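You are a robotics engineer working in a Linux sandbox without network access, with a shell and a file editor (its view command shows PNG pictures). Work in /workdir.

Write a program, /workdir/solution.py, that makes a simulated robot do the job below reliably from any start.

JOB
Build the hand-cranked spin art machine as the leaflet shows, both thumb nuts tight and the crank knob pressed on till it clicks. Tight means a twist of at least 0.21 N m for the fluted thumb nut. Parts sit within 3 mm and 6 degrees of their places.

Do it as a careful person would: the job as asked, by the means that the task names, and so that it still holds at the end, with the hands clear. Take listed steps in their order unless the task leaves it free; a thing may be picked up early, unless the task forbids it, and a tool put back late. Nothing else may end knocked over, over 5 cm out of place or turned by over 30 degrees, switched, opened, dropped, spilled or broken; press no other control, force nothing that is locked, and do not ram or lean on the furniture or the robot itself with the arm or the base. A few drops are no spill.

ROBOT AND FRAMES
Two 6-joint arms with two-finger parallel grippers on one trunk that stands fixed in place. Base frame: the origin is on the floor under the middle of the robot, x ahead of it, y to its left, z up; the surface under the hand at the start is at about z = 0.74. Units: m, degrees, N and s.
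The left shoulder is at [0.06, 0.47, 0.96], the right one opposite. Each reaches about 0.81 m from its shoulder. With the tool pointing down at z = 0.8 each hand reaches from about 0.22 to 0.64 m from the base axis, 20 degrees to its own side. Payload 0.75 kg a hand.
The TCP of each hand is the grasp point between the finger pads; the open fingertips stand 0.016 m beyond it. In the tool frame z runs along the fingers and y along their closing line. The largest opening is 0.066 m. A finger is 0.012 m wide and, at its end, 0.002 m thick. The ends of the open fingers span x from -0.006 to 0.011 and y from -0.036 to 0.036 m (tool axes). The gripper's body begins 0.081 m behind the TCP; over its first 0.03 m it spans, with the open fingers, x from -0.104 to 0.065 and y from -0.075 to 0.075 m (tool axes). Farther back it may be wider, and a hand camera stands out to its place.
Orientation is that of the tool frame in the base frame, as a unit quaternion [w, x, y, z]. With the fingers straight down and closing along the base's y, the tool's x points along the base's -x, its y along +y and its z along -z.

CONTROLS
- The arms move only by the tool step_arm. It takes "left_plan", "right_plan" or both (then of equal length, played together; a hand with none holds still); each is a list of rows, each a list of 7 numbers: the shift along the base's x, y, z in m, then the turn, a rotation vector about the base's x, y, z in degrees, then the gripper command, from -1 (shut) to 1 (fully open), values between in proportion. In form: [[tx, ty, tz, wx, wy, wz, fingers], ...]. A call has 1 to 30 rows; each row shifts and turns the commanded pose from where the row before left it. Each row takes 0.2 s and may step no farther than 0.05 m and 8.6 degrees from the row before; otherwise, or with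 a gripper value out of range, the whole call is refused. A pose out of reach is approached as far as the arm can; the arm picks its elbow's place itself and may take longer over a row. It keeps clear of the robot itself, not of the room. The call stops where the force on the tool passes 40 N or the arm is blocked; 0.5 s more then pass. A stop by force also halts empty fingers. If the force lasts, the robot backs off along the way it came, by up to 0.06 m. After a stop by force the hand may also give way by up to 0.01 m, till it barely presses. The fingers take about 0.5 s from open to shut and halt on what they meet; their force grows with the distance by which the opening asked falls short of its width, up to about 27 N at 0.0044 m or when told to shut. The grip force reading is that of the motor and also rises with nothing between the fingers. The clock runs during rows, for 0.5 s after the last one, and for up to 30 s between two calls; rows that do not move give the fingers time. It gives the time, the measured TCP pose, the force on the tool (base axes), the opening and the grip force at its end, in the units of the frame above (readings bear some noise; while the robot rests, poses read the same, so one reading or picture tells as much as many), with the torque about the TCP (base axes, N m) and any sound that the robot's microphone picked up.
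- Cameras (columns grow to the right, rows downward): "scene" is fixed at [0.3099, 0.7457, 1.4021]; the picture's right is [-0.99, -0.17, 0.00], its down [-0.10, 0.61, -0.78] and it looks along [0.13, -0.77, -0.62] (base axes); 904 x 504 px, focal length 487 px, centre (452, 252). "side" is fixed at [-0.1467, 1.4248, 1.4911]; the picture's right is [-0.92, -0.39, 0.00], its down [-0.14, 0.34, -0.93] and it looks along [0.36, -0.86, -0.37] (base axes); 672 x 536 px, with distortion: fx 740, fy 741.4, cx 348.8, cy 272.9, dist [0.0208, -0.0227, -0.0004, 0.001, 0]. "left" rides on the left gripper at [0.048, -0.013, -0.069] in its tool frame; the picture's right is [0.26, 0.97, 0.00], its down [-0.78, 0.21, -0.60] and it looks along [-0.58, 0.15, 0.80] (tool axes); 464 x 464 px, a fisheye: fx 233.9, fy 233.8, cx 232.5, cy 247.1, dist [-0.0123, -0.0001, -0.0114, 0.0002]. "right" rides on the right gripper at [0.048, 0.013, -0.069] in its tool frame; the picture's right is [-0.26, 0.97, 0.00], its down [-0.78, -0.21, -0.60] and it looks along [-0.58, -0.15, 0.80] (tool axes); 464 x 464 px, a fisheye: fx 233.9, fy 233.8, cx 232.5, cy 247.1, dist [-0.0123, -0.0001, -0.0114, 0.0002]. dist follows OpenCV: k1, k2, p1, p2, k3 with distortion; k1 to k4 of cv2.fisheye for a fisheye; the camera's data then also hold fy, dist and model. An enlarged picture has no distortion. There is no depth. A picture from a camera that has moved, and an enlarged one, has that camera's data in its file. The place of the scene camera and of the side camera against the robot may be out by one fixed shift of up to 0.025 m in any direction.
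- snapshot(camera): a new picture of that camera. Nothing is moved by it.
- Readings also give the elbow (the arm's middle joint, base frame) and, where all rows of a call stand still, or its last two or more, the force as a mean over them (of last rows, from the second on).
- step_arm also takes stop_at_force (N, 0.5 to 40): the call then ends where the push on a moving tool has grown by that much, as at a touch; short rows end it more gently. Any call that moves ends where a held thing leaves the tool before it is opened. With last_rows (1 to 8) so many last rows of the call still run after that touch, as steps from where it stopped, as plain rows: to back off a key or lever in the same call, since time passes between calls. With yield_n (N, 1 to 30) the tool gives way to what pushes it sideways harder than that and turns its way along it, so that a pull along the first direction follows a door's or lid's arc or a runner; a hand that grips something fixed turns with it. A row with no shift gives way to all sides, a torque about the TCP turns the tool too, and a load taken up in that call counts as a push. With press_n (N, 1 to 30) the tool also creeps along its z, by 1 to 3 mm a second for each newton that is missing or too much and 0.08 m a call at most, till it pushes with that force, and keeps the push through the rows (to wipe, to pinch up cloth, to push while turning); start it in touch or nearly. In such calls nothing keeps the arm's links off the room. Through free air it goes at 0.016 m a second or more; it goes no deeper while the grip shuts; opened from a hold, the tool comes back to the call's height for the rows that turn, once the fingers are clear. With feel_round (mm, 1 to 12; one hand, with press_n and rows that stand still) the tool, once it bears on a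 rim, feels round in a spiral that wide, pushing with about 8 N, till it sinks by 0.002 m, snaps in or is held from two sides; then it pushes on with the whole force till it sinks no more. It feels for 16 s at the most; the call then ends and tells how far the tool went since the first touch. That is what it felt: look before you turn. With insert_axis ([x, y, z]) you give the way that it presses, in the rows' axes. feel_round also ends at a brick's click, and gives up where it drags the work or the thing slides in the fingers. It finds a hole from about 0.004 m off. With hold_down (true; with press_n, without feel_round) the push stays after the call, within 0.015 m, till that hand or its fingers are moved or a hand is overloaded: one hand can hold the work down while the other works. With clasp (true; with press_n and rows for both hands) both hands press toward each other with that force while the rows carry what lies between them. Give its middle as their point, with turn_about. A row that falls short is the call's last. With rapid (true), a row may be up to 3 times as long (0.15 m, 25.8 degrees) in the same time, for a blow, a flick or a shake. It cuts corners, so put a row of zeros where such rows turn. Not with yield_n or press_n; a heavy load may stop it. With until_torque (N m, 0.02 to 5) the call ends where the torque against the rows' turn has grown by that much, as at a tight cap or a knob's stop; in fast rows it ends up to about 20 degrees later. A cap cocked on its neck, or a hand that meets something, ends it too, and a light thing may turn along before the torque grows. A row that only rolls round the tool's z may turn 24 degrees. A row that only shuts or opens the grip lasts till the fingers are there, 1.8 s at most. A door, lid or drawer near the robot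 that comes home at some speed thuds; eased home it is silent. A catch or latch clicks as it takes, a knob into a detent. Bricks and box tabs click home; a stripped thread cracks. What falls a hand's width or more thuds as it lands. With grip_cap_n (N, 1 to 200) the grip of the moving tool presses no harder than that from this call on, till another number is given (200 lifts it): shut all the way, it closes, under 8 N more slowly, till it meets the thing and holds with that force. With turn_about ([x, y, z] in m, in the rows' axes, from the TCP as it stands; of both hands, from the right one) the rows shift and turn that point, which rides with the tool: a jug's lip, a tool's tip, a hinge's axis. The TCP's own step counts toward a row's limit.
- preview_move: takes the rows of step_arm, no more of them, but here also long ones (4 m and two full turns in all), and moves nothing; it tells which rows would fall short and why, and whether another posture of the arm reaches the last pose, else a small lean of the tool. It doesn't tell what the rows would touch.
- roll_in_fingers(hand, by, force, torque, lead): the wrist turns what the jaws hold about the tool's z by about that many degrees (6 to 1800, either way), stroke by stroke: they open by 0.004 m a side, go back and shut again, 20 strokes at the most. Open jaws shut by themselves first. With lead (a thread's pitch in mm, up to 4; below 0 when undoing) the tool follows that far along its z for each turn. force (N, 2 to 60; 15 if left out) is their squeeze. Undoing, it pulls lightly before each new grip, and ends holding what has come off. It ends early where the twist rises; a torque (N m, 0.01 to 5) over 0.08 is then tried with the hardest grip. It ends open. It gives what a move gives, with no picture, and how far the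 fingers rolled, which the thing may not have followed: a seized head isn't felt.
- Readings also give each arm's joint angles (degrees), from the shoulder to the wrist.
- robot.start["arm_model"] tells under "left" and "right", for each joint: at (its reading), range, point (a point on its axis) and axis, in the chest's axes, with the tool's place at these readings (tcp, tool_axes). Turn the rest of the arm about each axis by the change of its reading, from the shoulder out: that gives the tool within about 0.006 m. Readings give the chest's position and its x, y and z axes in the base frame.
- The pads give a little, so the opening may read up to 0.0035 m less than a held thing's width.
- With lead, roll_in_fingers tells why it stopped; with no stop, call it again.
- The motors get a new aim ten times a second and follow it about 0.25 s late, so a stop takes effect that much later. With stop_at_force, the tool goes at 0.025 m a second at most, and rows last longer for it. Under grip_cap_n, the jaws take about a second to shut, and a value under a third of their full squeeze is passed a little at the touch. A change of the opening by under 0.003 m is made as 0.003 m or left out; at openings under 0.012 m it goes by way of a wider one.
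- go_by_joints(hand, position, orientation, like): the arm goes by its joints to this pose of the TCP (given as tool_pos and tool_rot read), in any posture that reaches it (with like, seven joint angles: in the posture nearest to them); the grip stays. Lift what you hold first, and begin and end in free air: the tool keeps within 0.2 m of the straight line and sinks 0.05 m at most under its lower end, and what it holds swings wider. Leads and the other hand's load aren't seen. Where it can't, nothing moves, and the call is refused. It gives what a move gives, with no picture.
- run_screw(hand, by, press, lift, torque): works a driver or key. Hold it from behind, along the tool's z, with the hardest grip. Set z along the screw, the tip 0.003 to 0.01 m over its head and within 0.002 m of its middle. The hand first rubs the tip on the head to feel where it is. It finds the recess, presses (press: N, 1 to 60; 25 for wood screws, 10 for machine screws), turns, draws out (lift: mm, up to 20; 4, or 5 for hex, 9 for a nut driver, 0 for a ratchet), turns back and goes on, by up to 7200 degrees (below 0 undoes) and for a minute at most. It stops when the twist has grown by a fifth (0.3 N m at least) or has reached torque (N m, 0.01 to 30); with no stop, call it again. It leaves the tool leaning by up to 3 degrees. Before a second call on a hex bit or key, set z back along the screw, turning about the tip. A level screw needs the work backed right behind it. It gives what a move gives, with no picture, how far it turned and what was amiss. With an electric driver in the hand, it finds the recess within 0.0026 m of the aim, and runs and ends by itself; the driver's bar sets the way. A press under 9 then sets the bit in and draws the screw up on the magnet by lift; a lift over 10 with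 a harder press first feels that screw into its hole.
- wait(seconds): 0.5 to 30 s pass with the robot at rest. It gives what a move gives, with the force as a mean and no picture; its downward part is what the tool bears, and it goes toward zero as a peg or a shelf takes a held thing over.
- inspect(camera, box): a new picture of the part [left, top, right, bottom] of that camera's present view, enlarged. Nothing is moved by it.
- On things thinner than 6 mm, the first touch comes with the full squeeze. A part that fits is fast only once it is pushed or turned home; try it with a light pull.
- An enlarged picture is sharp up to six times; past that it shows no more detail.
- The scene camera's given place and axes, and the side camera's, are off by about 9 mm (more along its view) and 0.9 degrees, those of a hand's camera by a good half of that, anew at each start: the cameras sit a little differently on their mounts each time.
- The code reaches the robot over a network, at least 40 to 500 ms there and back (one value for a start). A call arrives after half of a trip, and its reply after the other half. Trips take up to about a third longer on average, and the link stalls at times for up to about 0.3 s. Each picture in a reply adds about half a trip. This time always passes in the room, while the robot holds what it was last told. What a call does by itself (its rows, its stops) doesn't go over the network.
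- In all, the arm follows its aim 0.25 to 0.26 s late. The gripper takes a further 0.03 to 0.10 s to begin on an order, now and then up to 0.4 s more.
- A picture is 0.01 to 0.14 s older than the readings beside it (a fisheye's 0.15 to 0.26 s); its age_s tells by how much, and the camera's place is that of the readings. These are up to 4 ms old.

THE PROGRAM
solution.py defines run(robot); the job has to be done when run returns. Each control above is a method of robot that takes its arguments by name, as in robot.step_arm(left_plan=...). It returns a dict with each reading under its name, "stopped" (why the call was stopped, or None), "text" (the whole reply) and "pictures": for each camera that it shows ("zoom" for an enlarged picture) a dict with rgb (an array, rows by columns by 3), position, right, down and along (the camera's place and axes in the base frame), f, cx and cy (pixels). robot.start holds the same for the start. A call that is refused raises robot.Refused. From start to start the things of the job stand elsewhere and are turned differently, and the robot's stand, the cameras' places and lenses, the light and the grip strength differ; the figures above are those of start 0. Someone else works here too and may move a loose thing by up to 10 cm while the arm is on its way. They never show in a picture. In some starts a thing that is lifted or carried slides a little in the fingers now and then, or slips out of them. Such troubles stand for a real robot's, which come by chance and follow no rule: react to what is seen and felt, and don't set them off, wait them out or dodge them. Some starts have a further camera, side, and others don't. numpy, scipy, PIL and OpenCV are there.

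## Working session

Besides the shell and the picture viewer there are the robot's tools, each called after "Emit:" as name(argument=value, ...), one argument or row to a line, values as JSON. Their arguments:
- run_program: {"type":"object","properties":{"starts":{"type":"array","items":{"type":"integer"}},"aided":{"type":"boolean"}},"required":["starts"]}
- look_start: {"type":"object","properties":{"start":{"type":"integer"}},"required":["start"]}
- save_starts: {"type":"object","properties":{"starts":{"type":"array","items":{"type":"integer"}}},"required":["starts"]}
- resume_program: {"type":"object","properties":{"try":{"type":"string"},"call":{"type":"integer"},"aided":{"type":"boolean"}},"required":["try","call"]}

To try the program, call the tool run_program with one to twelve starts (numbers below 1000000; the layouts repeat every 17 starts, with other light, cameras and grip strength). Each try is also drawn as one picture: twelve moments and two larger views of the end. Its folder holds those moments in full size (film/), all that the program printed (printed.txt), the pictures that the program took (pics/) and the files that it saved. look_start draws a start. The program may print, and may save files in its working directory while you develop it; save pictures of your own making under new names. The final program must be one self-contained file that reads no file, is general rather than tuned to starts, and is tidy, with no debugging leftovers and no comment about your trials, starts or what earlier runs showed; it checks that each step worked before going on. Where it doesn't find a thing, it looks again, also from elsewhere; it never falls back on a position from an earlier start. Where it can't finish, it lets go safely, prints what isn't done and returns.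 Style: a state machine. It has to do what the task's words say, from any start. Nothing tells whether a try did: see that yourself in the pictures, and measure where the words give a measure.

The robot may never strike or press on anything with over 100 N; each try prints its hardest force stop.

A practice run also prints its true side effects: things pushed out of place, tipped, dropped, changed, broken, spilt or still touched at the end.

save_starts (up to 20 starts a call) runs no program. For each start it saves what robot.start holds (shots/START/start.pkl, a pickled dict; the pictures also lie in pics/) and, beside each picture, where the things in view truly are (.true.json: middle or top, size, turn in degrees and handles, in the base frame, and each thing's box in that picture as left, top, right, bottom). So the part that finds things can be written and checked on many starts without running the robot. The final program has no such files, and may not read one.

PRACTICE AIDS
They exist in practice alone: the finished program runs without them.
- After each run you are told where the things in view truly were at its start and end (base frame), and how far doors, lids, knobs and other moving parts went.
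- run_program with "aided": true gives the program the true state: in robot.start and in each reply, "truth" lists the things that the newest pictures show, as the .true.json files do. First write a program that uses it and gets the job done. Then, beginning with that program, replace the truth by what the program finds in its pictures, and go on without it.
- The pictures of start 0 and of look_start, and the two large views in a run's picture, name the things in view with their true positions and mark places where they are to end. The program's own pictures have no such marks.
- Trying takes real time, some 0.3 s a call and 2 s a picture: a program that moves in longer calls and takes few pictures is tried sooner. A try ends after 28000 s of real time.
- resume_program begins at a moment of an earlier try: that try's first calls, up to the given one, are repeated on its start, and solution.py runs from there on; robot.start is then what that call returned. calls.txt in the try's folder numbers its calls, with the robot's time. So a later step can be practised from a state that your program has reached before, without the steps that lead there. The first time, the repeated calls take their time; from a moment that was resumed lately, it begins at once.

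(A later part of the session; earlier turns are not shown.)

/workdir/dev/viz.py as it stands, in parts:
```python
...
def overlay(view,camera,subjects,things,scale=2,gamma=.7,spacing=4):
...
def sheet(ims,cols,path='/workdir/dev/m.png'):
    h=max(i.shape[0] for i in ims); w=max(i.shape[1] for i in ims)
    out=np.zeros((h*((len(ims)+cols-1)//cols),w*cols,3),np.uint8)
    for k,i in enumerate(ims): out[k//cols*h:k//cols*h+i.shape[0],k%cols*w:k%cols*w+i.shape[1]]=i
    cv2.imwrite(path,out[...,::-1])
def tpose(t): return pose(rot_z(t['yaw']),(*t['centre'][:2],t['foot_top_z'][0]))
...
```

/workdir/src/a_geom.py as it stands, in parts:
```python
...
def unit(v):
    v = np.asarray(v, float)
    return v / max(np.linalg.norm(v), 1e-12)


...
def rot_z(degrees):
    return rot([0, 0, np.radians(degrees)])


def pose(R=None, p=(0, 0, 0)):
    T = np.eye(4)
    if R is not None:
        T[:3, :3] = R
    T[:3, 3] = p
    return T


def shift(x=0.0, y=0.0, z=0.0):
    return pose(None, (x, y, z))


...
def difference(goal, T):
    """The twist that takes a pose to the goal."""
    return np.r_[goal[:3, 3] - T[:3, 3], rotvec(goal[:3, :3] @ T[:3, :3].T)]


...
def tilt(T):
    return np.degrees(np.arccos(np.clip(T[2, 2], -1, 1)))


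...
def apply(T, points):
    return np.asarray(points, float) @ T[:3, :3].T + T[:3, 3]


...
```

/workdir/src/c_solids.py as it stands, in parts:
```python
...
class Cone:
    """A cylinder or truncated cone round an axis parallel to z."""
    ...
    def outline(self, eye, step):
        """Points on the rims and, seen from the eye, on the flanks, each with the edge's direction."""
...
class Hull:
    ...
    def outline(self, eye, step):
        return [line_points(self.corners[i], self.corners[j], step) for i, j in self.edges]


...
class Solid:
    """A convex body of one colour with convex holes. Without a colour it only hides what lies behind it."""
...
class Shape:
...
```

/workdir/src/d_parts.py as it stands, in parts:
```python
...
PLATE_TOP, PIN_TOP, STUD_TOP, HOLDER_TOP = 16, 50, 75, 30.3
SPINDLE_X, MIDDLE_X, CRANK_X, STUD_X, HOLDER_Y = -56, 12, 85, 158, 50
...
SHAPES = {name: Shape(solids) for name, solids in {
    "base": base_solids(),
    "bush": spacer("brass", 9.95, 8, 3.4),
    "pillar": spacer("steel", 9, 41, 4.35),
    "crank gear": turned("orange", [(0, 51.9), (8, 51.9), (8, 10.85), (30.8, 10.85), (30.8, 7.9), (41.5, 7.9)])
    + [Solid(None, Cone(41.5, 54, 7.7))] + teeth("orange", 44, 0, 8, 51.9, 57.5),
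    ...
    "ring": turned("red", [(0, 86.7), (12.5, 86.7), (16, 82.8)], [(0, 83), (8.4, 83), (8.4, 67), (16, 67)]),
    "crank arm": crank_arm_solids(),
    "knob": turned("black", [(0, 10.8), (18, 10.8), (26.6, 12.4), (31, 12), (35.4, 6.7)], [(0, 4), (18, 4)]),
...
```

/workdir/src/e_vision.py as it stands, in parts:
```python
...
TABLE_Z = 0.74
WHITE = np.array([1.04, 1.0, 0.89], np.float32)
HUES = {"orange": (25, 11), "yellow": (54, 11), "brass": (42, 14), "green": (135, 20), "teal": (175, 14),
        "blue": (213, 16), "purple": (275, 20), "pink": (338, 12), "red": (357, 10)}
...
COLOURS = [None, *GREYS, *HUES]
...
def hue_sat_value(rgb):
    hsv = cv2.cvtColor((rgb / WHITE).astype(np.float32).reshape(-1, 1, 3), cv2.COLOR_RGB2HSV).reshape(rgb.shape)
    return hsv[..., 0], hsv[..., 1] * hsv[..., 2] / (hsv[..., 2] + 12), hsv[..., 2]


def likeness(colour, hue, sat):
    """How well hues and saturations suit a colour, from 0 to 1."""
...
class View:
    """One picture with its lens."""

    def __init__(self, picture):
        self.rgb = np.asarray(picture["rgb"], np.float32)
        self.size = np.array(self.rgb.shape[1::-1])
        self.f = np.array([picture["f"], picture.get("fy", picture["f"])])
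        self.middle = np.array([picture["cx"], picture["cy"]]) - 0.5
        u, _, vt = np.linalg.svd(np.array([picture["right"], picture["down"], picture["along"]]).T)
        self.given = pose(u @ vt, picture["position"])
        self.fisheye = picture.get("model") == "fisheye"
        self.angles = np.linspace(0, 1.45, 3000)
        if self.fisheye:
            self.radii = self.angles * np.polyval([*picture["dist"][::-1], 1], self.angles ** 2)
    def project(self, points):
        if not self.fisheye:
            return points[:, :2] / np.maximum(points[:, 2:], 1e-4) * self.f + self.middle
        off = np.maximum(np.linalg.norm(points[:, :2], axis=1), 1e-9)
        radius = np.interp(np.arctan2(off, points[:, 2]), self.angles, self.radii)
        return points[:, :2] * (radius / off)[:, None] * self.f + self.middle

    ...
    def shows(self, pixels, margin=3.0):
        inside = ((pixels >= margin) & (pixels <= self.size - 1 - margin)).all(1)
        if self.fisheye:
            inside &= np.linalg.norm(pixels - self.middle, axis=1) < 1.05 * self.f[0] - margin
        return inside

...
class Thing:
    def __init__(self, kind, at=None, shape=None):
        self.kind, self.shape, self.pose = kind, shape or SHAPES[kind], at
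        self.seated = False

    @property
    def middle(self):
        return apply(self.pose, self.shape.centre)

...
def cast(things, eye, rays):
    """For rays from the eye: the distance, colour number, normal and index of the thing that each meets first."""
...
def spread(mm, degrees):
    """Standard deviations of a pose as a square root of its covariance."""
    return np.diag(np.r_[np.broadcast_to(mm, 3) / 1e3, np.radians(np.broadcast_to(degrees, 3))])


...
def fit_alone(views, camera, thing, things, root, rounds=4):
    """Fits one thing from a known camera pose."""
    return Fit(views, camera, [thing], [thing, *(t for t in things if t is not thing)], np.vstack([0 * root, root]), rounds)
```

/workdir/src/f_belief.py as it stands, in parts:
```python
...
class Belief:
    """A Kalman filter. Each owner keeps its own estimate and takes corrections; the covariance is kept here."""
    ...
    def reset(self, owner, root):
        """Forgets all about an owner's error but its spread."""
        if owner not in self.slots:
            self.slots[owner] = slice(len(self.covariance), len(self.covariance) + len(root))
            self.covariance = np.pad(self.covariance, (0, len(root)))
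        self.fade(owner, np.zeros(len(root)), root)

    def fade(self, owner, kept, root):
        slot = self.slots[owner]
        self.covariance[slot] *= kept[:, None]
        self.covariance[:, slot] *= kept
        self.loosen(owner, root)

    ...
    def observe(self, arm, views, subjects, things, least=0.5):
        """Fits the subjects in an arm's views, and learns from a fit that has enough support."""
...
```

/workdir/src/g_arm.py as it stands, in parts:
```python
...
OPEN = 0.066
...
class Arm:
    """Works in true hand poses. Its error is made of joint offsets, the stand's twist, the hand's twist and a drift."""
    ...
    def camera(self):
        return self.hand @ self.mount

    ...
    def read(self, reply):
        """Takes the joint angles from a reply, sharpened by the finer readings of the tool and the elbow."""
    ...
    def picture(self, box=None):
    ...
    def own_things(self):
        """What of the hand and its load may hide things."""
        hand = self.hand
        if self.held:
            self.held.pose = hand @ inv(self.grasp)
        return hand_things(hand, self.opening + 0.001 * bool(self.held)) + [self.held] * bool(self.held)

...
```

```bash
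cd /workdir; cat > dev/t23.py <<'E'
from viz import *
tr,log=pickle.load(open('/workdir/runs/010_start%s/survey.pkl'%sys.argv[1],'rb'))
for t in tr: print(t['name'],np.array(t['centre']),t.get('yaw'),t.get('size'))
sheet([l['p']['rgb'] for l in log],4)
print([l['lean'] for l in log])
E
cd dev; python t23.py 12
```

```text
spin art base [0.38 0.   0.78] -90.0 [0.36, 0.144, 0.075]
brass bush [ 0.23 -0.12  0.74] -171.0 [0.02, 0.019, 0.008]
brass bush [0.26 0.06 0.74] -163.0 [0.02, 0.019, 0.008]
brass bush [0.23 0.13 0.74] 123.0 [0.02, 0.019, 0.008]
crank gear [ 0.49 -0.28  0.77] -90.0 [0.115, 0.115, 0.054]
double gear [ 0.46 -0.43  0.76] -74.0 [0.105, 0.105, 0.031]
spindle gear [ 0.59 -0.46  0.78] 98.0 [0.04, 0.04, 0.07]
spacer pillar [ 0.19 -0.12  0.76] -95.0 [0.018, 0.017, 0.041]
spacer pillar [ 0.58 -0.06  0.76] -178.0 [0.018, 0.017, 0.041]
bridge bar [ 0.52 -0.03  0.75] -90.0 [0.352, 0.045, 0.02]
spin paint bottle [ 0.34 -0.34  0.78] -20.0 [0.03, 0.03, 0.088]
spin paint bottle [ 0.24 -0.24  0.78] 93.0 [0.03, 0.03, 0.088]
splash bowl [0.39 0.36 0.77] -103.0 [0.164, 0.164, 0.052]
canvas cradle [ 0.34 -0.25  0.75] -7.0 [0.11, 0.058, 0.024]
mini canvas [ 0.31 -0.52  0.75] 158.0 [0.1, 0.05, 0.016]
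guard ring [0.66 0.28 0.75] 94.0 [0.174, 0.174, 0.016]
[0, 10, 0, 0, 0, 10, 0, 0]
```

View /workdir/dev/m.png

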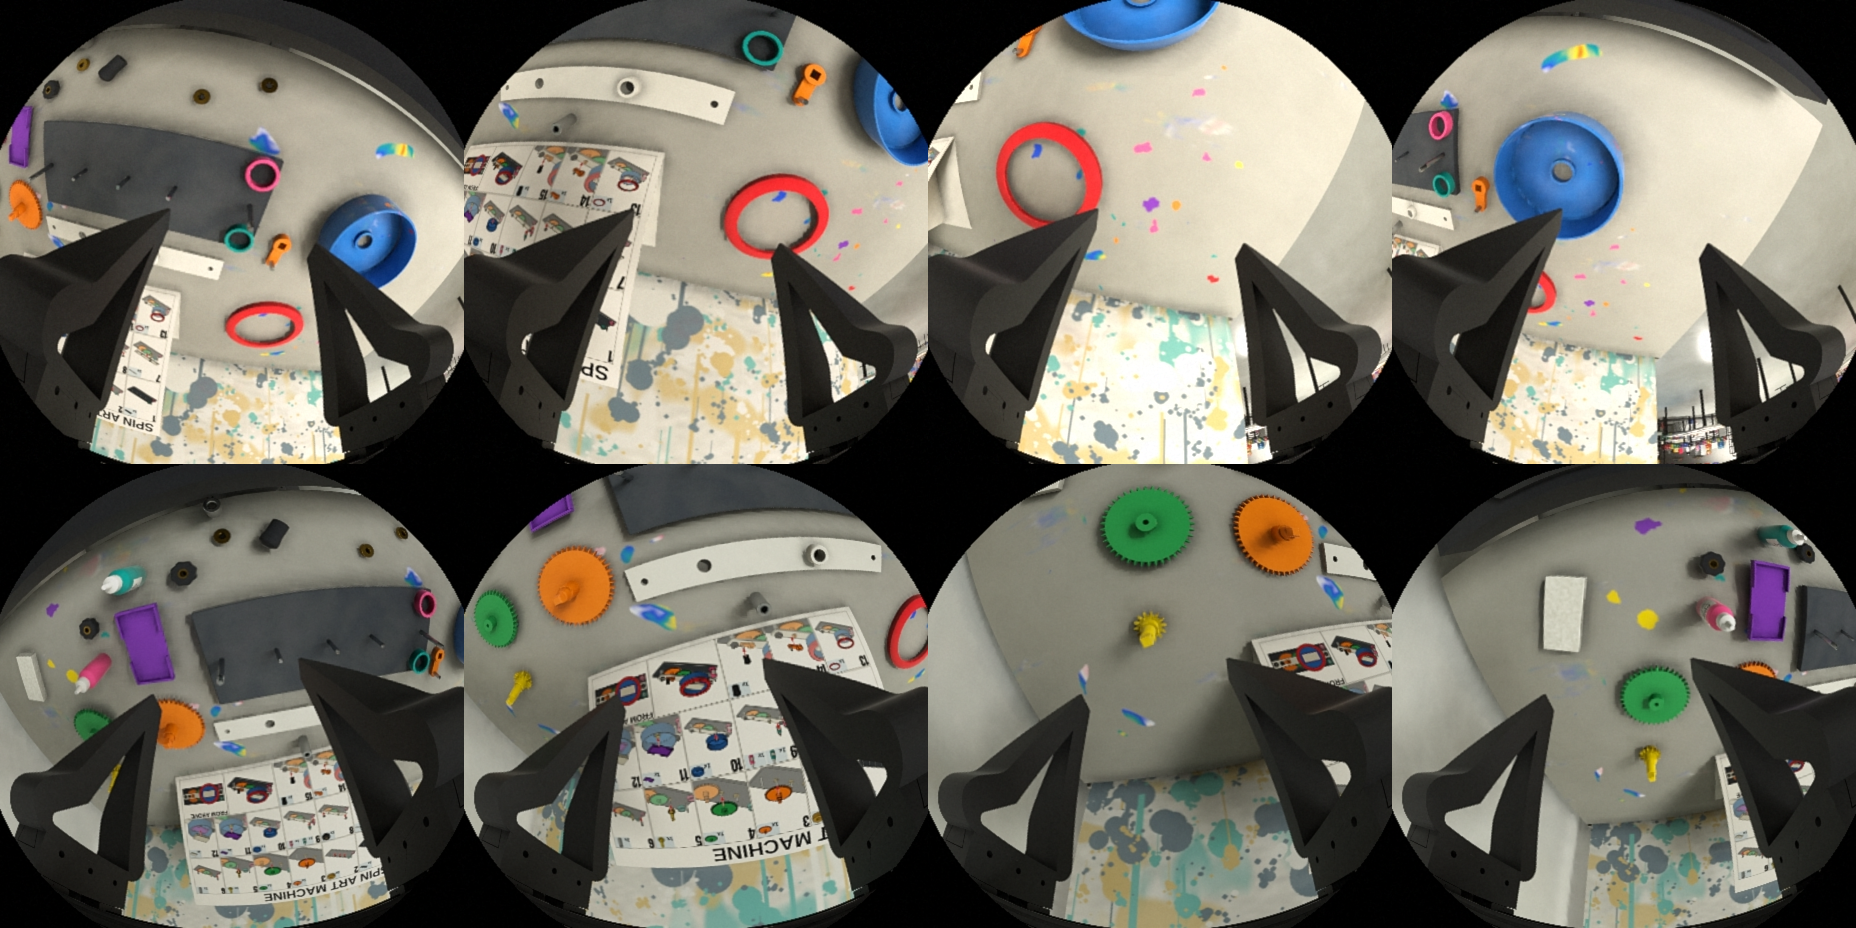

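```bash
cd /workdir/dev; cat > off.py <<'E'
from viz import *
from g_arm import *
import time
NAMES={'spin art base':'base','brass bush':'bush','spacer pillar':'pillar','bridge bar':'bridge','splash bowl':'bowl','canvas cradle':'cradle','mini canvas':'canvas','guard ring':'ring'}
def true_things(tr):
    out=[];nb=0
    for t in tr:
        k=NAMES.get(t['name'],t['name'])
        if k=='spin paint bottle': k=('teal bottle','pink bottle')[nb]; nb+=1
        if k in SHAPES: out.append(Thing(k,tpose(t)))
    return out
def fake_arm(side,B):
    a=Arm.__new__(Arm); a.side=side; a.belief=B; a.error=np.zeros(24); B.reset(a,np.diag(Arm.SPREAD)); a.held=None; a.opening=OPEN; a.looked_at=None
    a.mount=pose(None,(.048,0,-.069)); return a
def set_arm(a,l):
    a.q,a.mount=l['q'],l['mount']
    if a.looked_at is None: a.looked_at=a.q
    travel=np.linalg.norm(a.q-a.looked_at); kept=np.ones(24); kept[18:]=np.exp(-travel/30)
    a.belief.fade(a,kept,np.diag(a.SPREAD*np.sqrt(1-kept**2))); a.error,a.looked_at=a.error*kept,a.q
def load(s): return pickle.load(open('/workdir/runs/010_start%s/survey.pkl'%s,'rb'))
E
cat > t24.py <<'E'
from off import *
ims=[]
for s in (0,7,10,12,16,20):
    tr,log=load(s); TT=true_things(tr); B=Belief(); arms={k:fake_arm(k,B) for k in SIDES}
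    base=Thing('base',TT[0].pose.copy()); B.reset(base,spread([.3,.3,.3],[.1,.1,.3]))
    crops=[]
    for l in log:
        a=arms[l['side']]; set_arm(a,l); v=View(l['p']); t0=time.time()
        f=B.observe(a,[v],[base],[base]+a.own_things())
        print(s,l['side'],f.support,f.count,'%.2f'%(time.time()-t0),a.error[:6])
        for t in TT:
            if t.kind in('bush','pillar'):
                px=v.project(apply(inv(a.camera),t.middle[None]))
                if v.shows(px,22)[0] and px[0,1]<230:
                    u,w=px[0].astype(int); c=cv2.getRectSubPix(v.rgb,(48,48),tuple(map(float,px[0]))); crops.append(cv2.resize(c,None,fx=2.5,fy=2.5,interpolation=cv2.INTER_CUBIC).clip(0,255).astype(np.uint8))
    ims+=(crops+[np.zeros((120,120,3),np.uint8)]*16)[:16]
sheet(ims,16)
E
OMP_NUM_THREADS=1 python t24.py
```

```text
0 left [0.8] [260.] 0.08 [-1.69  0.08  0.39  2.34  2.58 -2.82]
0 left [0.97] [202.] 0.03 [-1.24  0.09  0.04  2.32  3.02 -1.57]
0 left [0.] [0.] 0.00 [-1.24  0.09  0.04  2.32  3.02 -1.57]
0 left [0.96] [77.] 0.02 [-1.3   0.32 -0.15  2.54  2.95 -1.48]
0 right [0.76] [260.] 0.08 [ 0.23  0.16 -0.4   3.63 -0.59  4.27]
0 right [0.96] [139.] 0.01 [-0.34  0.87 -1.83  3.92  0.68  3.32]
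0 right [0.] [0.] 0.00 [-0.34  0.87 -1.83  3.92  0.68  3.32]
0 right [0.82] [102.] 0.02 [-0.48  1.   -1.98  4.3   0.94  3.22]
7 left [0.81] [260.] 0.07 [ 0.39 -0.44  0.46  1.54 -1.64 -2.94]
7 left [0.73] [108.] 0.02 [-0.47 -0.2   0.03  2.46 -1.22 -4.65]
7 left [0.] [0.] 0.00 [-0.47 -0.2   0.03  2.46 -1.22 -4.65]
7 left [0.93] [135.] 0.02 [-0.14 -0.26  0.07  1.87 -1.85 -4.23]
7 right [0.88] [260.] 0.07 [ 2.14  0.76 -0.25 -6.18 -0.25 -1.11]
7 right [0.99] [98.] 0.01 [ 2.53  0.73 -0.33 -6.36 -0.14 -0.33]
7 right [0.] [0.] 0.00 [ 2.53  0.73 -0.33 -6.36 -0.14 -0.33]
7 right [0.98] [79.] 0.02 [ 2.47  0.56  0.16 -6.47 -0.33 -0.52]
10 left [0.9] [260.] 0.07 [-0.6   0.02  0.11  0.66  0.76  0.29]
10 left [0.92] [166.] 0.02 [-0.31 -0.12  1.03  0.8  -0.08  0.49]
10 left [0.] [0.] 0.00 [-0.31 -0.12  1.03  0.8  -0.08  0.49]
10 left [0.93] [136.] 0.02 [-0.18  0.04  0.86  0.62 -0.25  0.9 ]
10 right [0.61] [260.] 0.06 [ 2.45  0.54  0.43 -3.64 -0.75 -0.04]
10 right [0.91] [78.] 0.01 [ 2.03  1.26 -1.35 -3.35  1.36 -0.86]
10 right [0.] [0.] 0.00 [ 2.03  1.26 -1.35 -3.35  1.36 -0.86]
10 right [0.86] [30.] 0.01 [ 1.89  1.58 -1.7  -3.02  1.62 -0.94]
12 left [0.85] [260.] 0.06 [ 0.94 -0.56  0.89 -0.12 -2.43  1.61]
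12 left [0.76] [187.] 0.02 [ 0.6  -0.09  0.15  0.01 -1.71  0.71]
12 left [0.] [0.] 0.00 [ 0.6  -0.09  0.15  0.01 -1.71  0.71]
12 left [0.92] [141.] 0.02 [ 0.66  0.06 -0.12  0.05 -1.9   0.94]
12 right [0.64] [260.] 0.06 [ 3.22  0.32  0.87 -3.82 -2.79  3.  ]
12 right [0.73] [129.] 0.01 [ 3.58  0.62  0.3  -3.96 -1.93  3.35]
12 right [0.] [0.] 0.00 [ 3.58  0.62  0.3  -3.96 -1.93  3.35]
12 right [0.84] [90.] 0.01 [ 3.27  0.6   0.79 -3.75 -2.06  2.9 ]
16 left [0.85] [260.] 0.06 [ 0.24  0.32 -0.16 -0.76  0.24  0.06]
16 left [0.84] [152.] 0.02 [ 0.26  0.41  0.12 -0.45 -0.05 -0.12]
16 left [0.] [0.] 0.00 [ 0.26  0.41  0.12 -0.45 -0.05 -0.12]
16 left [0.92] [85.] 0.02 [ 0.37  0.48  0.03 -0.68 -0.19  0.08]
16 right [0.67] [260.] 0.08 [ 0.85  0.21  0.18  1.   -1.22 -0.12]
16 right [0.94] [166.] 0.02 [ 0.06  0.37 -0.54  1.68 -0.61 -1.19]
16 right [0.] [0.] 0.00 [ 0.06  0.37 -0.54  1.68 -0.61 -1.19]
16 right [0.92] [115.] 0.02 [-0.07  0.45 -0.17  1.88 -1.21 -1.13]
20 left [0.84] [260.] 0.06 [ 0.13 -0.3   0.49  0.26 -0.76  3.01]
20 left [0.87] [196.] 0.02 [-0.01 -0.32  0.56  0.34 -0.82  2.73]
20 left [0.] [0.] 0.00 [-0.01 -0.32  0.56  0.34 -0.82  2.73]
20 left [0.89] [136.] 0.02 [-0.04 -0.11  0.4   0.43 -0.95  2.8 ]
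20 right [0.63] [260.] 0.06 [ 1.23  0.07  0.27  0.82 -1.4   2.21]
20 right [0.73] [149.] 0.01 [ 1.05  0.33 -0.29  0.95 -0.9   1.99]
20 right [0.] [0.] 0.00 [ 1.05  0.33 -0.29  0.95 -0.9   1.99]
20 right [0.84] [82.] 0.02 [ 0.89  0.45 -0.09  1.18 -1.23  1.91]
```

View /workdir/dev/m.png

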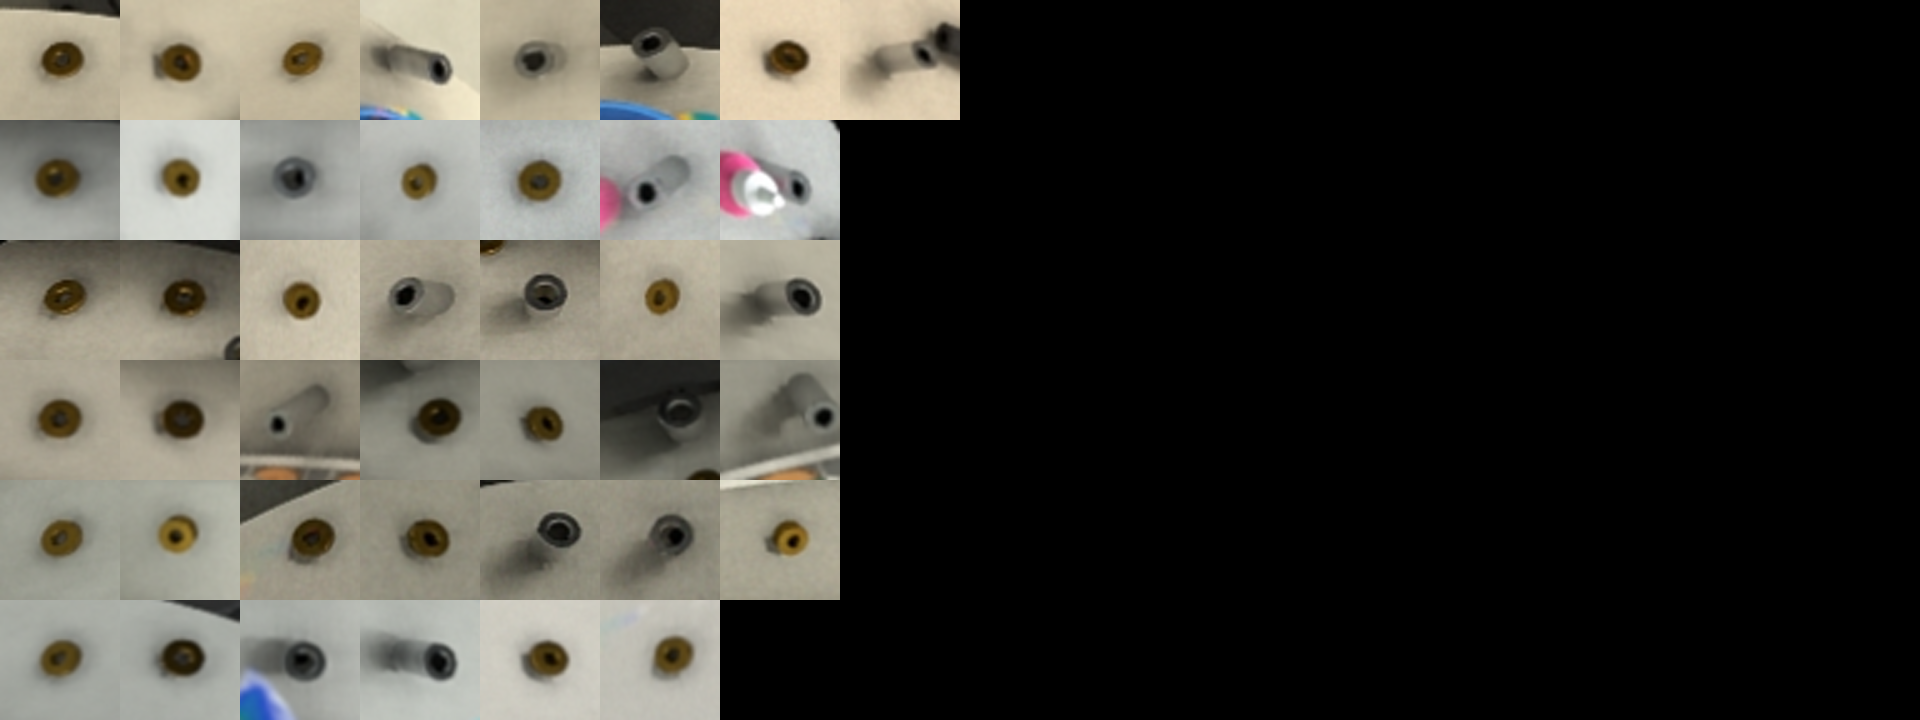

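```bash
cd /workdir; python - <<'E'
import re
p='src/e_vision.py'; s=open(p).read()
s=s.replace('WHITE = np.array([1.04, 1.0, 0.89], np.float32)\n','')
s=s.replace('cv2.cvtColor((rgb / WHITE).astype(np.float32)','cv2.cvtColor(rgb.astype(np.float32)')
s=s.replace('''    """One picture with its lens."""

    def __init__(self, picture):
        self.rgb = np.asarray(picture["rgb"], np.float32)
''','''    """One picture with its lens, rid of its colour cast."""

    def __init__(self, picture, white=None):
        rgb = np.asarray(picture["rgb"], np.float32)
        if white is None:
            some = rgb[:len(rgb) // 2:3, ::3].reshape(-1, 3)
            _, sat, value = hue_sat_value(some)
            some = np.vstack([some[(sat < 0.3) & (value > 70) & (value < 245)], np.ones(3)])
            white = np.median(some / some.mean(1, keepdims=True), 0).astype(np.float32)
        self.rgb, self.white = rgb / white, white
''')
s=s.replace('''        self.seated = False
''','''        self.seat, self.fallen, self.doubts = None, False, 0
''')
open(p,'w').write(s)
E
cat > src/h_find.py <<'E'
from g_arm import *


# ---------------------------------------------------------------- finding parts in a picture

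KEY_COLOURS = {"bush": "brass", "pillar": "steel", "crank gear": "orange", "double gear": "green",
               "spindle gear": "yellow", "bridge": "white", "nut": "black", "teal bottle": "teal",
               "pink bottle": "pink", "bowl": "blue", "cradle": "purple", "canvas": "white", "ring": "red",
               "crank arm": "orange", "knob": "black"}
OBLONG = ("bridge", "cradle", "canvas", "crank arm")
REVERSIBLE = ("bush", "pillar", "canvas")
PILLAR_MOUTH = Shape([Solid("black", Cone(40, 41, 6.3))])


def resting_poses(kind):
    """The ways in which a part can lie on a level surface, upright first."""
    points = SHAPES[kind].outline(UP, 0.002)[:, :3]
    centre = points.mean(0) * [1, 0, 1]
    turns = [rot([np.radians(angle), 0, 0]) for angle in range(360)]
    heights = np.array([-((points - centre) @ R[2]).min() for R in turns])
    lowest = heights <= ndimage.minimum_filter1d(heights, 25, mode="wrap")
    last = 90 if kind in REVERSIBLE else 270 if kind == "crank arm" else 180
    return [pose(turns[k], -turns[k] @ centre + heights[k] * UP) for k in range(last + 1) if lowest[k] or k == 0]


RESTS = {kind: resting_poses(kind) for kind in KEY_COLOURS}


class Scan:
    """The patches of colour in a view that the known things do not explain."""

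    def __init__(self, view, camera, things):
        self.view, self.camera, self.things = view, camera, things
        self.eye, size = camera[:3, 3], tuple(int(n) for n in view.size)
        grid = np.stack(np.meshgrid(*(np.arange(0.5, n, 2) for n in size)), -1)
        rays = self.rays(grid.reshape(-1, 2))
        depth, colour, _, owner = cast(things, self.eye, rays)
        furniture = np.array([thing.kind not in KEY_COLOURS and thing.kind != "base" for thing in things] + [False])
        blind = furniture[owner] | (depth > 0.6) | ~view.shows(grid.reshape(-1, 2), 4)
        self.depth, self.colour, blind = (cv2.resize(np.float32(x).reshape(grid.shape[:2]), size, interpolation=cv2.INTER_NEAREST)
                                          for x in (depth, colour, blind))
        self.usable = ~grown(blind > 0, 3)
        self.hue, self.sat, self.value = hue_sat_value(cv2.GaussianBlur(view.rgb, (0, 0), 0.6))

    def rays(self, pixels):
        return self.view.rays(pixels) @ self.camera[:3, :3].T

    def ground(self, pixel, height):
        ray = self.rays(np.array([pixel]))[0]
        return self.eye + ray * (height - self.eye[2]) / min(ray[2], -0.05)

    def shown(self, *colours):
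        return np.isin(self.colour, [COLOURS.index(colour) for colour in colours])

    def backdrop(self, window):
        """The brightness of the ground round each pixel."""
        level = np.zeros_like(self.value)
        for ground in ("table", "slate"):
            known = self.shown(ground) & self.usable & (self.sat < 0.3)
            nearest = ndimage.distance_transform_edt(~known[::2, ::2], return_distances=False, return_indices=True)
            filled = np.uint8(np.clip(self.value[::2, ::2][tuple(nearest)], 0, 255))
            smooth = cv2.resize(cv2.medianBlur(filled, window), self.value.shape[::-1])
            level = np.where(self.shown("slate") | (ground == "table"), smooth, level)
        return level

    def mask(self, colour):
        if colour in HUES:
            mask, alike = likeness(colour, self.hue, self.sat) > 0.5, [colour]
        elif colour == "white":
            mask, alike = (self.value > 1.09 * self.backdrop(61)) & (self.sat < 0.2), ["white", "steel"]
        else:
            mask = (self.value < {"black": 0.55, "steel": 0.85}[colour] * self.backdrop(31)) & (self.sat < 0.35)
            alike = [c for c in COLOURS if c not in ("table", "slate")]
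        return mask & self.usable & ~grown(self.shown(*alike), 2)

    def blobs(self, colour, join=1):
        """The pixels of each patch of a colour."""
        mask = self.mask(colour)
        labels, _ = ndimage.label(grown(mask, join))
        labels *= mask
        for k, box in enumerate(ndimage.find_objects(labels)):
            pixels = np.argwhere(labels[box] == k + 1)[:, ::-1] + [box[1].start, box[0].start]
            if len(pixels) >= 12:
                yield pixels

    def guesses(self, blob, shape, colour, rests, yaws):
        """Poses in which the shape covers the blob, each with its overlap, the best first."""
        centre = blob.mean(0)
        column, row = np.rint(centre).astype(int)
        behind = self.eye + self.rays(centre[None])[0] * self.depth[row, column]
        floor = behind[2] if TABLE_Z + 0.005 < behind[2] < TABLE_Z + 0.02 else TABLE_Z
        across = 2 * shape.radius * self.view.f[0] / np.linalg.norm(self.ground(centre, floor + shape.high[2]) - self.eye)
        if not 0.35 * across < np.ptp(blob, axis=0).max() + 2 < 1.6 * across:
            return []
        stride = max(int(np.sqrt(np.prod(np.ptp(blob, axis=0) + 0.6 * across)) / 40), 1)
        low, high = np.maximum(blob.min(0) - int(0.3 * across), 0), np.minimum(blob.max(0) + int(0.3 * across), self.view.size)
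        pixels = np.mgrid[low[0]:high[0]:stride, low[1]:high[1]:stride].reshape(2, -1).T
        pixels = pixels[self.usable[pixels[:, 1], pixels[:, 0]]]
        own = np.zeros(self.usable.shape, bool)
        own[blob[:, 1], blob[:, 0]] = True
        own, depth, rays = own[pixels[:, 1], pixels[:, 0]], self.depth[pixels[:, 1], pixels[:, 0]], self.rays(pixels)
        found = []
        for rest in rests if own.sum() > 8 else ():
            for angle in np.arange(0, 360, 360 / yaws(rest)):
                thing = Thing(None, pose(rot_z(angle), (0, 0, floor)) @ rest, shape)
                height = thing.middle[2]
                thing.pose[:3, 3] += self.ground(centre, height) - thing.middle
                for _ in range(3):
                    far, colours, _, _ = cast([thing], self.eye, rays)
                    covers = (colours == COLOURS.index(colour)) & (far < depth + 0.002)
                    overlap = (covers & own).sum() / (covers | own).sum()
                    if not covers.any():
                        break
                    step = self.ground(pixels[own].mean(0), height) - self.ground(pixels[covers].mean(0), height)
                    thing.pose[:3, 3] += step
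                    if overlap < 0.2 or np.linalg.norm(step) < 0.06 * shape.radius:
                        break
                found.append((overlap, thing.pose))
        return sorted(found, key=lambda guess: -guess[0])

    def candidates(self, kind, fallen):
        """For each patch that may be such a part: some distinct poses that explain it."""
        rests = RESTS[kind] if fallen else RESTS[kind][1:2] if kind == "knob" else RESTS[kind][:1]
        searches = [(SHAPES[kind], KEY_COLOURS[kind], rests)]
        if kind == "pillar":
            searches = [(PILLAR_MOUTH, "black", rests[:1]), (SHAPES[kind], "steel", rests[1:])]

        def yaws(rest):
            return 1 if abs(rest[2, 2]) > 0.99 and kind not in OBLONG else 48 if kind == "bridge" else 16
        for shape, colour, rests in searches:
            for blob in self.blobs(colour) if rests else ():
                chosen = []
                guesses = self.guesses(blob, shape, colour, rests, yaws)
                for overlap, at in guesses:
                    distinct = all(np.linalg.norm(difference(at, other)[3:]) > 0.7 for _, other in chosen)
                    if overlap > max(0.35, 0.75 * guesses[0][0]) and distinct and len(chosen) < 3:
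                        chosen.append((overlap, at))
                if chosen:
                    yield chosen

    def bases(self):
        """Poses of the base that pairs of teal and pink rings suggest."""
        height = TABLE_Z + HOLDER_TOP / 1e3 - 0.004
        teals, pinks = ([self.ground(blob.mean(0), height) for blob in self.blobs(colour) if len(blob) > 60]
                        for colour in ("teal", "pink"))
        for teal in teals:
            for pink in pinks:
                if abs(np.linalg.norm(teal - pink) * 1e3 - 2 * HOLDER_Y) < 20:
                    across = unit(teal - pink)
                    R = np.array([np.cross(across, UP), across, UP]).T
                    yield pose(R, (*(teal + pink)[:2] / 2, TABLE_Z)) @ shift(x=STUD_X / 1e3)


def grown(mask, pixels):
    return cv2.dilate(np.uint8(mask), cv2.getStructuringElement(cv2.MORPH_ELLIPSE, (2 * pixels + 1,) * 2)) > 0
E
cat > dev/t25.py <<'E'
from off import *
from h_find import *
for k in RESTS: print(k,[round(tilt(r)) for r in RESTS[k]],end='; ')
ims=[]
for s in (0,7,10,12,16,20):
    tr,log=load(s); TT=true_things(tr); B=Belief(); arms={k:fake_arm(k,B) for k in SIDES}
    l=log[0]; a=arms['left']; set_arm(a,l); v=View(l['p']); t0=time.time()
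    sc=Scan(v,a.camera,a.own_things()); t1=time.time()
    print('\n',s,v.white,'scan %.2f'%(t1-t0),[difference(b,TT[0].pose)*[1e3,1e3,1e3,57,57,57] for b in sc.bases()])
    base=Thing('base',TT[0].pose.copy()); B.reset(base,spread([.3,.3,.3],[.1,.1,.3]))
    for n in (0,1,4,5):
        l=log[n]; a=arms[l['side']]; set_arm(a,l); v=View(l['p']); B.observe(a,[v],[base],[base]+a.own_things())
        if n in(1,5):
            best=None
            for dx in (-.06,0,.06):
              for dy in (-.02,.02):
                leaf=Thing('leaflet',base.pose@shift(dx-.01,.24+dy)); f=fit_alone([v],a.camera,leaf,[base]+a.own_things(),spread([25,15,.5],[.5,.5,5]),rounds=5)
                print('   ',f.support,f.count,difference(leaf.pose,base.pose)*[1e3,1e3,1e3,57,57,57])
                if best is None or f.support[0]*f.count[0]>best[0]: best=(f.support[0]*f.count[0],leaf)
            ims.append(overlay(v,a.camera,[best[1]],[base,best[1]]+a.own_things(),scale=1,gamma=1))
sheet(ims,4)
E
cd dev; OMP_NUM_THREADS=1 python t25.py
```

```text
bush [0, 90]; pillar [0, 90]; crank gear [0, 137, 180]; double gear [0, 180]; spindle gear [0, 56, 102, 180]; bridge [0, 180]; nut [0, 48, 90, 180]; teal bottle [0, 90]; pink bottle [0, 90]; bowl [0, 90, 180]; cradle [0, 90, 180]; canvas [0, 90]; ring [0, 180]; crank arm [0, 90, 127, 180, 127, 90]; knob [0, 87, 140, 180]; 
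 0 [1.08 1.03 0.89] scan 0.03 [array([ 21.72, -16.33,   0.  ,   0.  ,   0.  ,   1.16])]
    [0.99] [97.] [239.63  53.24   0.89  -0.52  -0.04   0.56]
    [0.99] [97.] [239.62  53.19   0.9   -0.52  -0.05   0.57]
    [0.55] [96.] [237.61  -5.21   0.21  -0.03   0.02   1.23]
    [0.54] [96.] [237.76  -4.18   0.17   0.09   0.06   1.4 ]
    [0.51] [93.] [235.86 -38.96   0.19  -0.03  -0.03   1.27]
    [0.51] [76.] [234.4  -70.54   0.17  -0.08  -0.01   1.27]
    [1.] [108.] [232.52  61.97  -0.26  -1.26   0.34   1.05]
    [1.] [108.] [232.52  61.98  -0.26  -1.26   0.33   1.05]
    [0.56] [110.] [228.64 -34.62   0.16   0.11  -0.21   1.97]
    [0.56] [110.] [228.72 -33.88   0.1    0.11  -0.15   1.97]
    [0.57] [91.] [226.38 -95.36   0.16   0.     0.1    1.89]
    [0.57] [90.] [226.36 -95.6    0.19   0.04   0.04   1.91]

 7 [1.   1.01 0.99] scan 0.03 [array([ 9.02, 18.46,  0.  ,  0.  ,  0.  ,  2.76])]
    [0.71] [153.] [257.83 125.07   0.58  -0.18  -1.75   1.13]
    [0.7] [153.] [257.88 125.17   0.56  -0.19  -1.73   1.09]
    [0.89] [157.] [264.96  20.89   1.39   0.05  -1.35   1.18]
    [0.89] [158.] [264.97  20.91   1.37   0.05  -1.37   1.17]
    [0.57] [146.] [270.85 -54.3    0.58   0.34  -1.57   1.38]
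    [0.57] [146.] [270.87 -54.26   0.54   0.34  -1.59   1.38]
    [0.7] [80.] [263.32 107.84  -0.07  -0.11  -0.     1.36]
    [0.69] [80.] [263.36 107.81  -0.1   -0.14  -0.     1.33]
    [0.92] [115.] [267.43  30.07   1.24   1.53  -0.43   3.15]
    [0.94] [113.] [267.49  30.04   1.19   1.55  -0.42   3.18]
    [0.51] [112.] [275.18 -53.15  -0.18  -0.14  -0.06   1.36]
    [0.55] [111.] [271.95  -5.11  -0.47  -0.63   0.31   0.89]

 10 [1.07 1.02 0.91] scan 0.03 [array([-0.67, -6.48,  0.  ,  0.  ,  0.  , -1.4 ])]
    [0.95] [179.] [206.23  68.66   0.68   0.43  -0.67  -9.09]
    [0.95] [179.] [206.23  68.66   0.68   0.43  -0.67  -9.09]
    [0.69] [137.] [195.41   6.69   0.42  -0.08  -1.19  -9.34]
    [0.5] [133.] [265.89  -3.31   0.18  -0.35  -0.11  -6.64]
    [0.67] [100.] [181.55 -71.81   0.31   0.43  -0.74  -9.09]
    [0.48] [138.] [244.09 -22.     0.12   0.58  -0.2    2.34]
    [1.] [129.] [200.97  79.38  -0.23  -0.28  -0.06  -8.45]
    [1.] [129.] [200.98  79.38  -0.28  -0.29  -0.08  -8.45]
    [0.6] [172.] [186.6  -13.99  -0.07  -0.12  -0.3   -8.4 ]
    [0.57] [180.] [190.69  12.64  -0.1   -0.08  -0.32  -8.39]
    [0.61] [165.] [186.37 -15.21   0.01  -0.05  -0.31  -8.38]
    [0.52] [179.] [191.24 -15.07  -0.23  -0.23   0.02  -6.74]

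 12 [1.06 1.02 0.91] scan 0.03 [array([-5.45, 11.2 ,  0.  ,  0.  ,  0.  , -1.45])]
    [0.4] [169.] [214.16  89.56  -0.2   -0.26  -0.47   3.63]
    [0.4] [168.] [214.19  89.24  -0.21  -0.09  -0.51   3.7 ]
    [0.43] [179.] [218.12  18.98  -0.13   0.51  -0.29   4.11]
    [0.43] [179.] [218.15  18.62  -0.15   0.51  -0.3    4.12]
    [0.5] [144.] [221.47 -38.26   0.04   0.03  -0.47   3.85]
    [0.46] [148.] [221.1  -30.4   -0.12   0.37  -0.3    4.04]
    [0.68] [105.] [214.14  95.14   0.09  -0.12  -0.62   3.72]
    [0.68] [105.] [214.18  95.15   0.06  -0.12  -0.63   3.71]
    [0.61] [142.] [218.07  28.92   0.1   -0.07  -0.66   3.86]
    [0.6] [142.] [218.03  28.84   0.08  -0.09  -0.64   3.87]
    [0.67] [146.] [242.93 -86.44  -0.15  -0.33  -0.32  -2.03]
    [0.65] [176.] [222.12 -37.34   0.24  -0.09  -0.58   3.9 ]

 16 [1.01 1.03 0.96] scan 0.03 [array([-1.64, -3.09,  0.  ,  0.  ,  0.  , -0.01])]
    [0.49] [156.] [245.72  70.5    0.09  -0.12  -0.15  -3.66]
    [0.49] [159.] [245.5   62.64  -0.05   0.14  -0.13  -3.53]
    [0.55] [150.] [242.79  19.98   0.13  -0.16  -0.17  -3.69]
    [0.57] [143.] [241.51  -1.94   0.16  -0.16  -0.2   -3.72]
    [0.97] [129.] [239.43 -42.43  -0.16   0.17  -0.11  -3.4 ]
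    [0.96] [129.] [239.44 -42.42  -0.16   0.17  -0.11  -3.4 ]
    [0.52] [100.] [248.96  79.37  -0.23  -0.15   0.03  -2.42]
    [0.52] [100.] [248.95  79.48  -0.25  -0.02  -0.02  -2.28]
    [1.] [109.] [245.34 -33.15   0.2    0.34  -0.31  -1.92]
    [0.6] [104.] [247.96  44.97  -0.19  -0.2    0.06  -2.42]
    [1.] [109.] [245.35 -33.25   0.18   0.38  -0.27  -1.87]
    [1.] [109.] [245.4  -33.27   0.13   0.4   -0.28  -1.86]

 20 [0.99 1.02 0.99] scan 0.03 [array([-8.56, -0.14,  0.  ,  0.  ,  0.  , -3.39])]
    [0.43] [113.] [212.61  84.63  -0.04   0.26   0.37   3.91]
    [0.35] [119.] [213.19  67.7   -0.07   0.14   0.07   3.8 ]
    [0.46] [125.] [215.06   0.7   -0.01  -0.27  -0.13   3.56]
    [0.47] [122.] [215.57  -6.02  -0.35   0.64   0.27   4.31]
    [0.89] [84.] [ 218.29 -103.44   -0.08    0.24   -0.03    3.99]
    [0.49] [118.] [216.25 -38.91   0.01  -0.51  -0.05   3.38]
    [0.55] [113.] [208.46  53.6   -0.     0.25  -0.07   4.47]
    [0.54] [112.] [208.45  53.56  -0.02   0.21  -0.06   4.44]
    [0.59] [115.] [211.4  -13.63  -0.14   0.15  -0.14   4.29]
    [0.59] [114.] [211.44 -13.62  -0.18   0.16  -0.14   4.3 ]
    [1.] [91.] [214.11 -90.75   0.29  -0.12  -0.48   4.14]
    [1.] [91.] [214.13 -90.78   0.26  -0.1   -0.48   4.15]
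```

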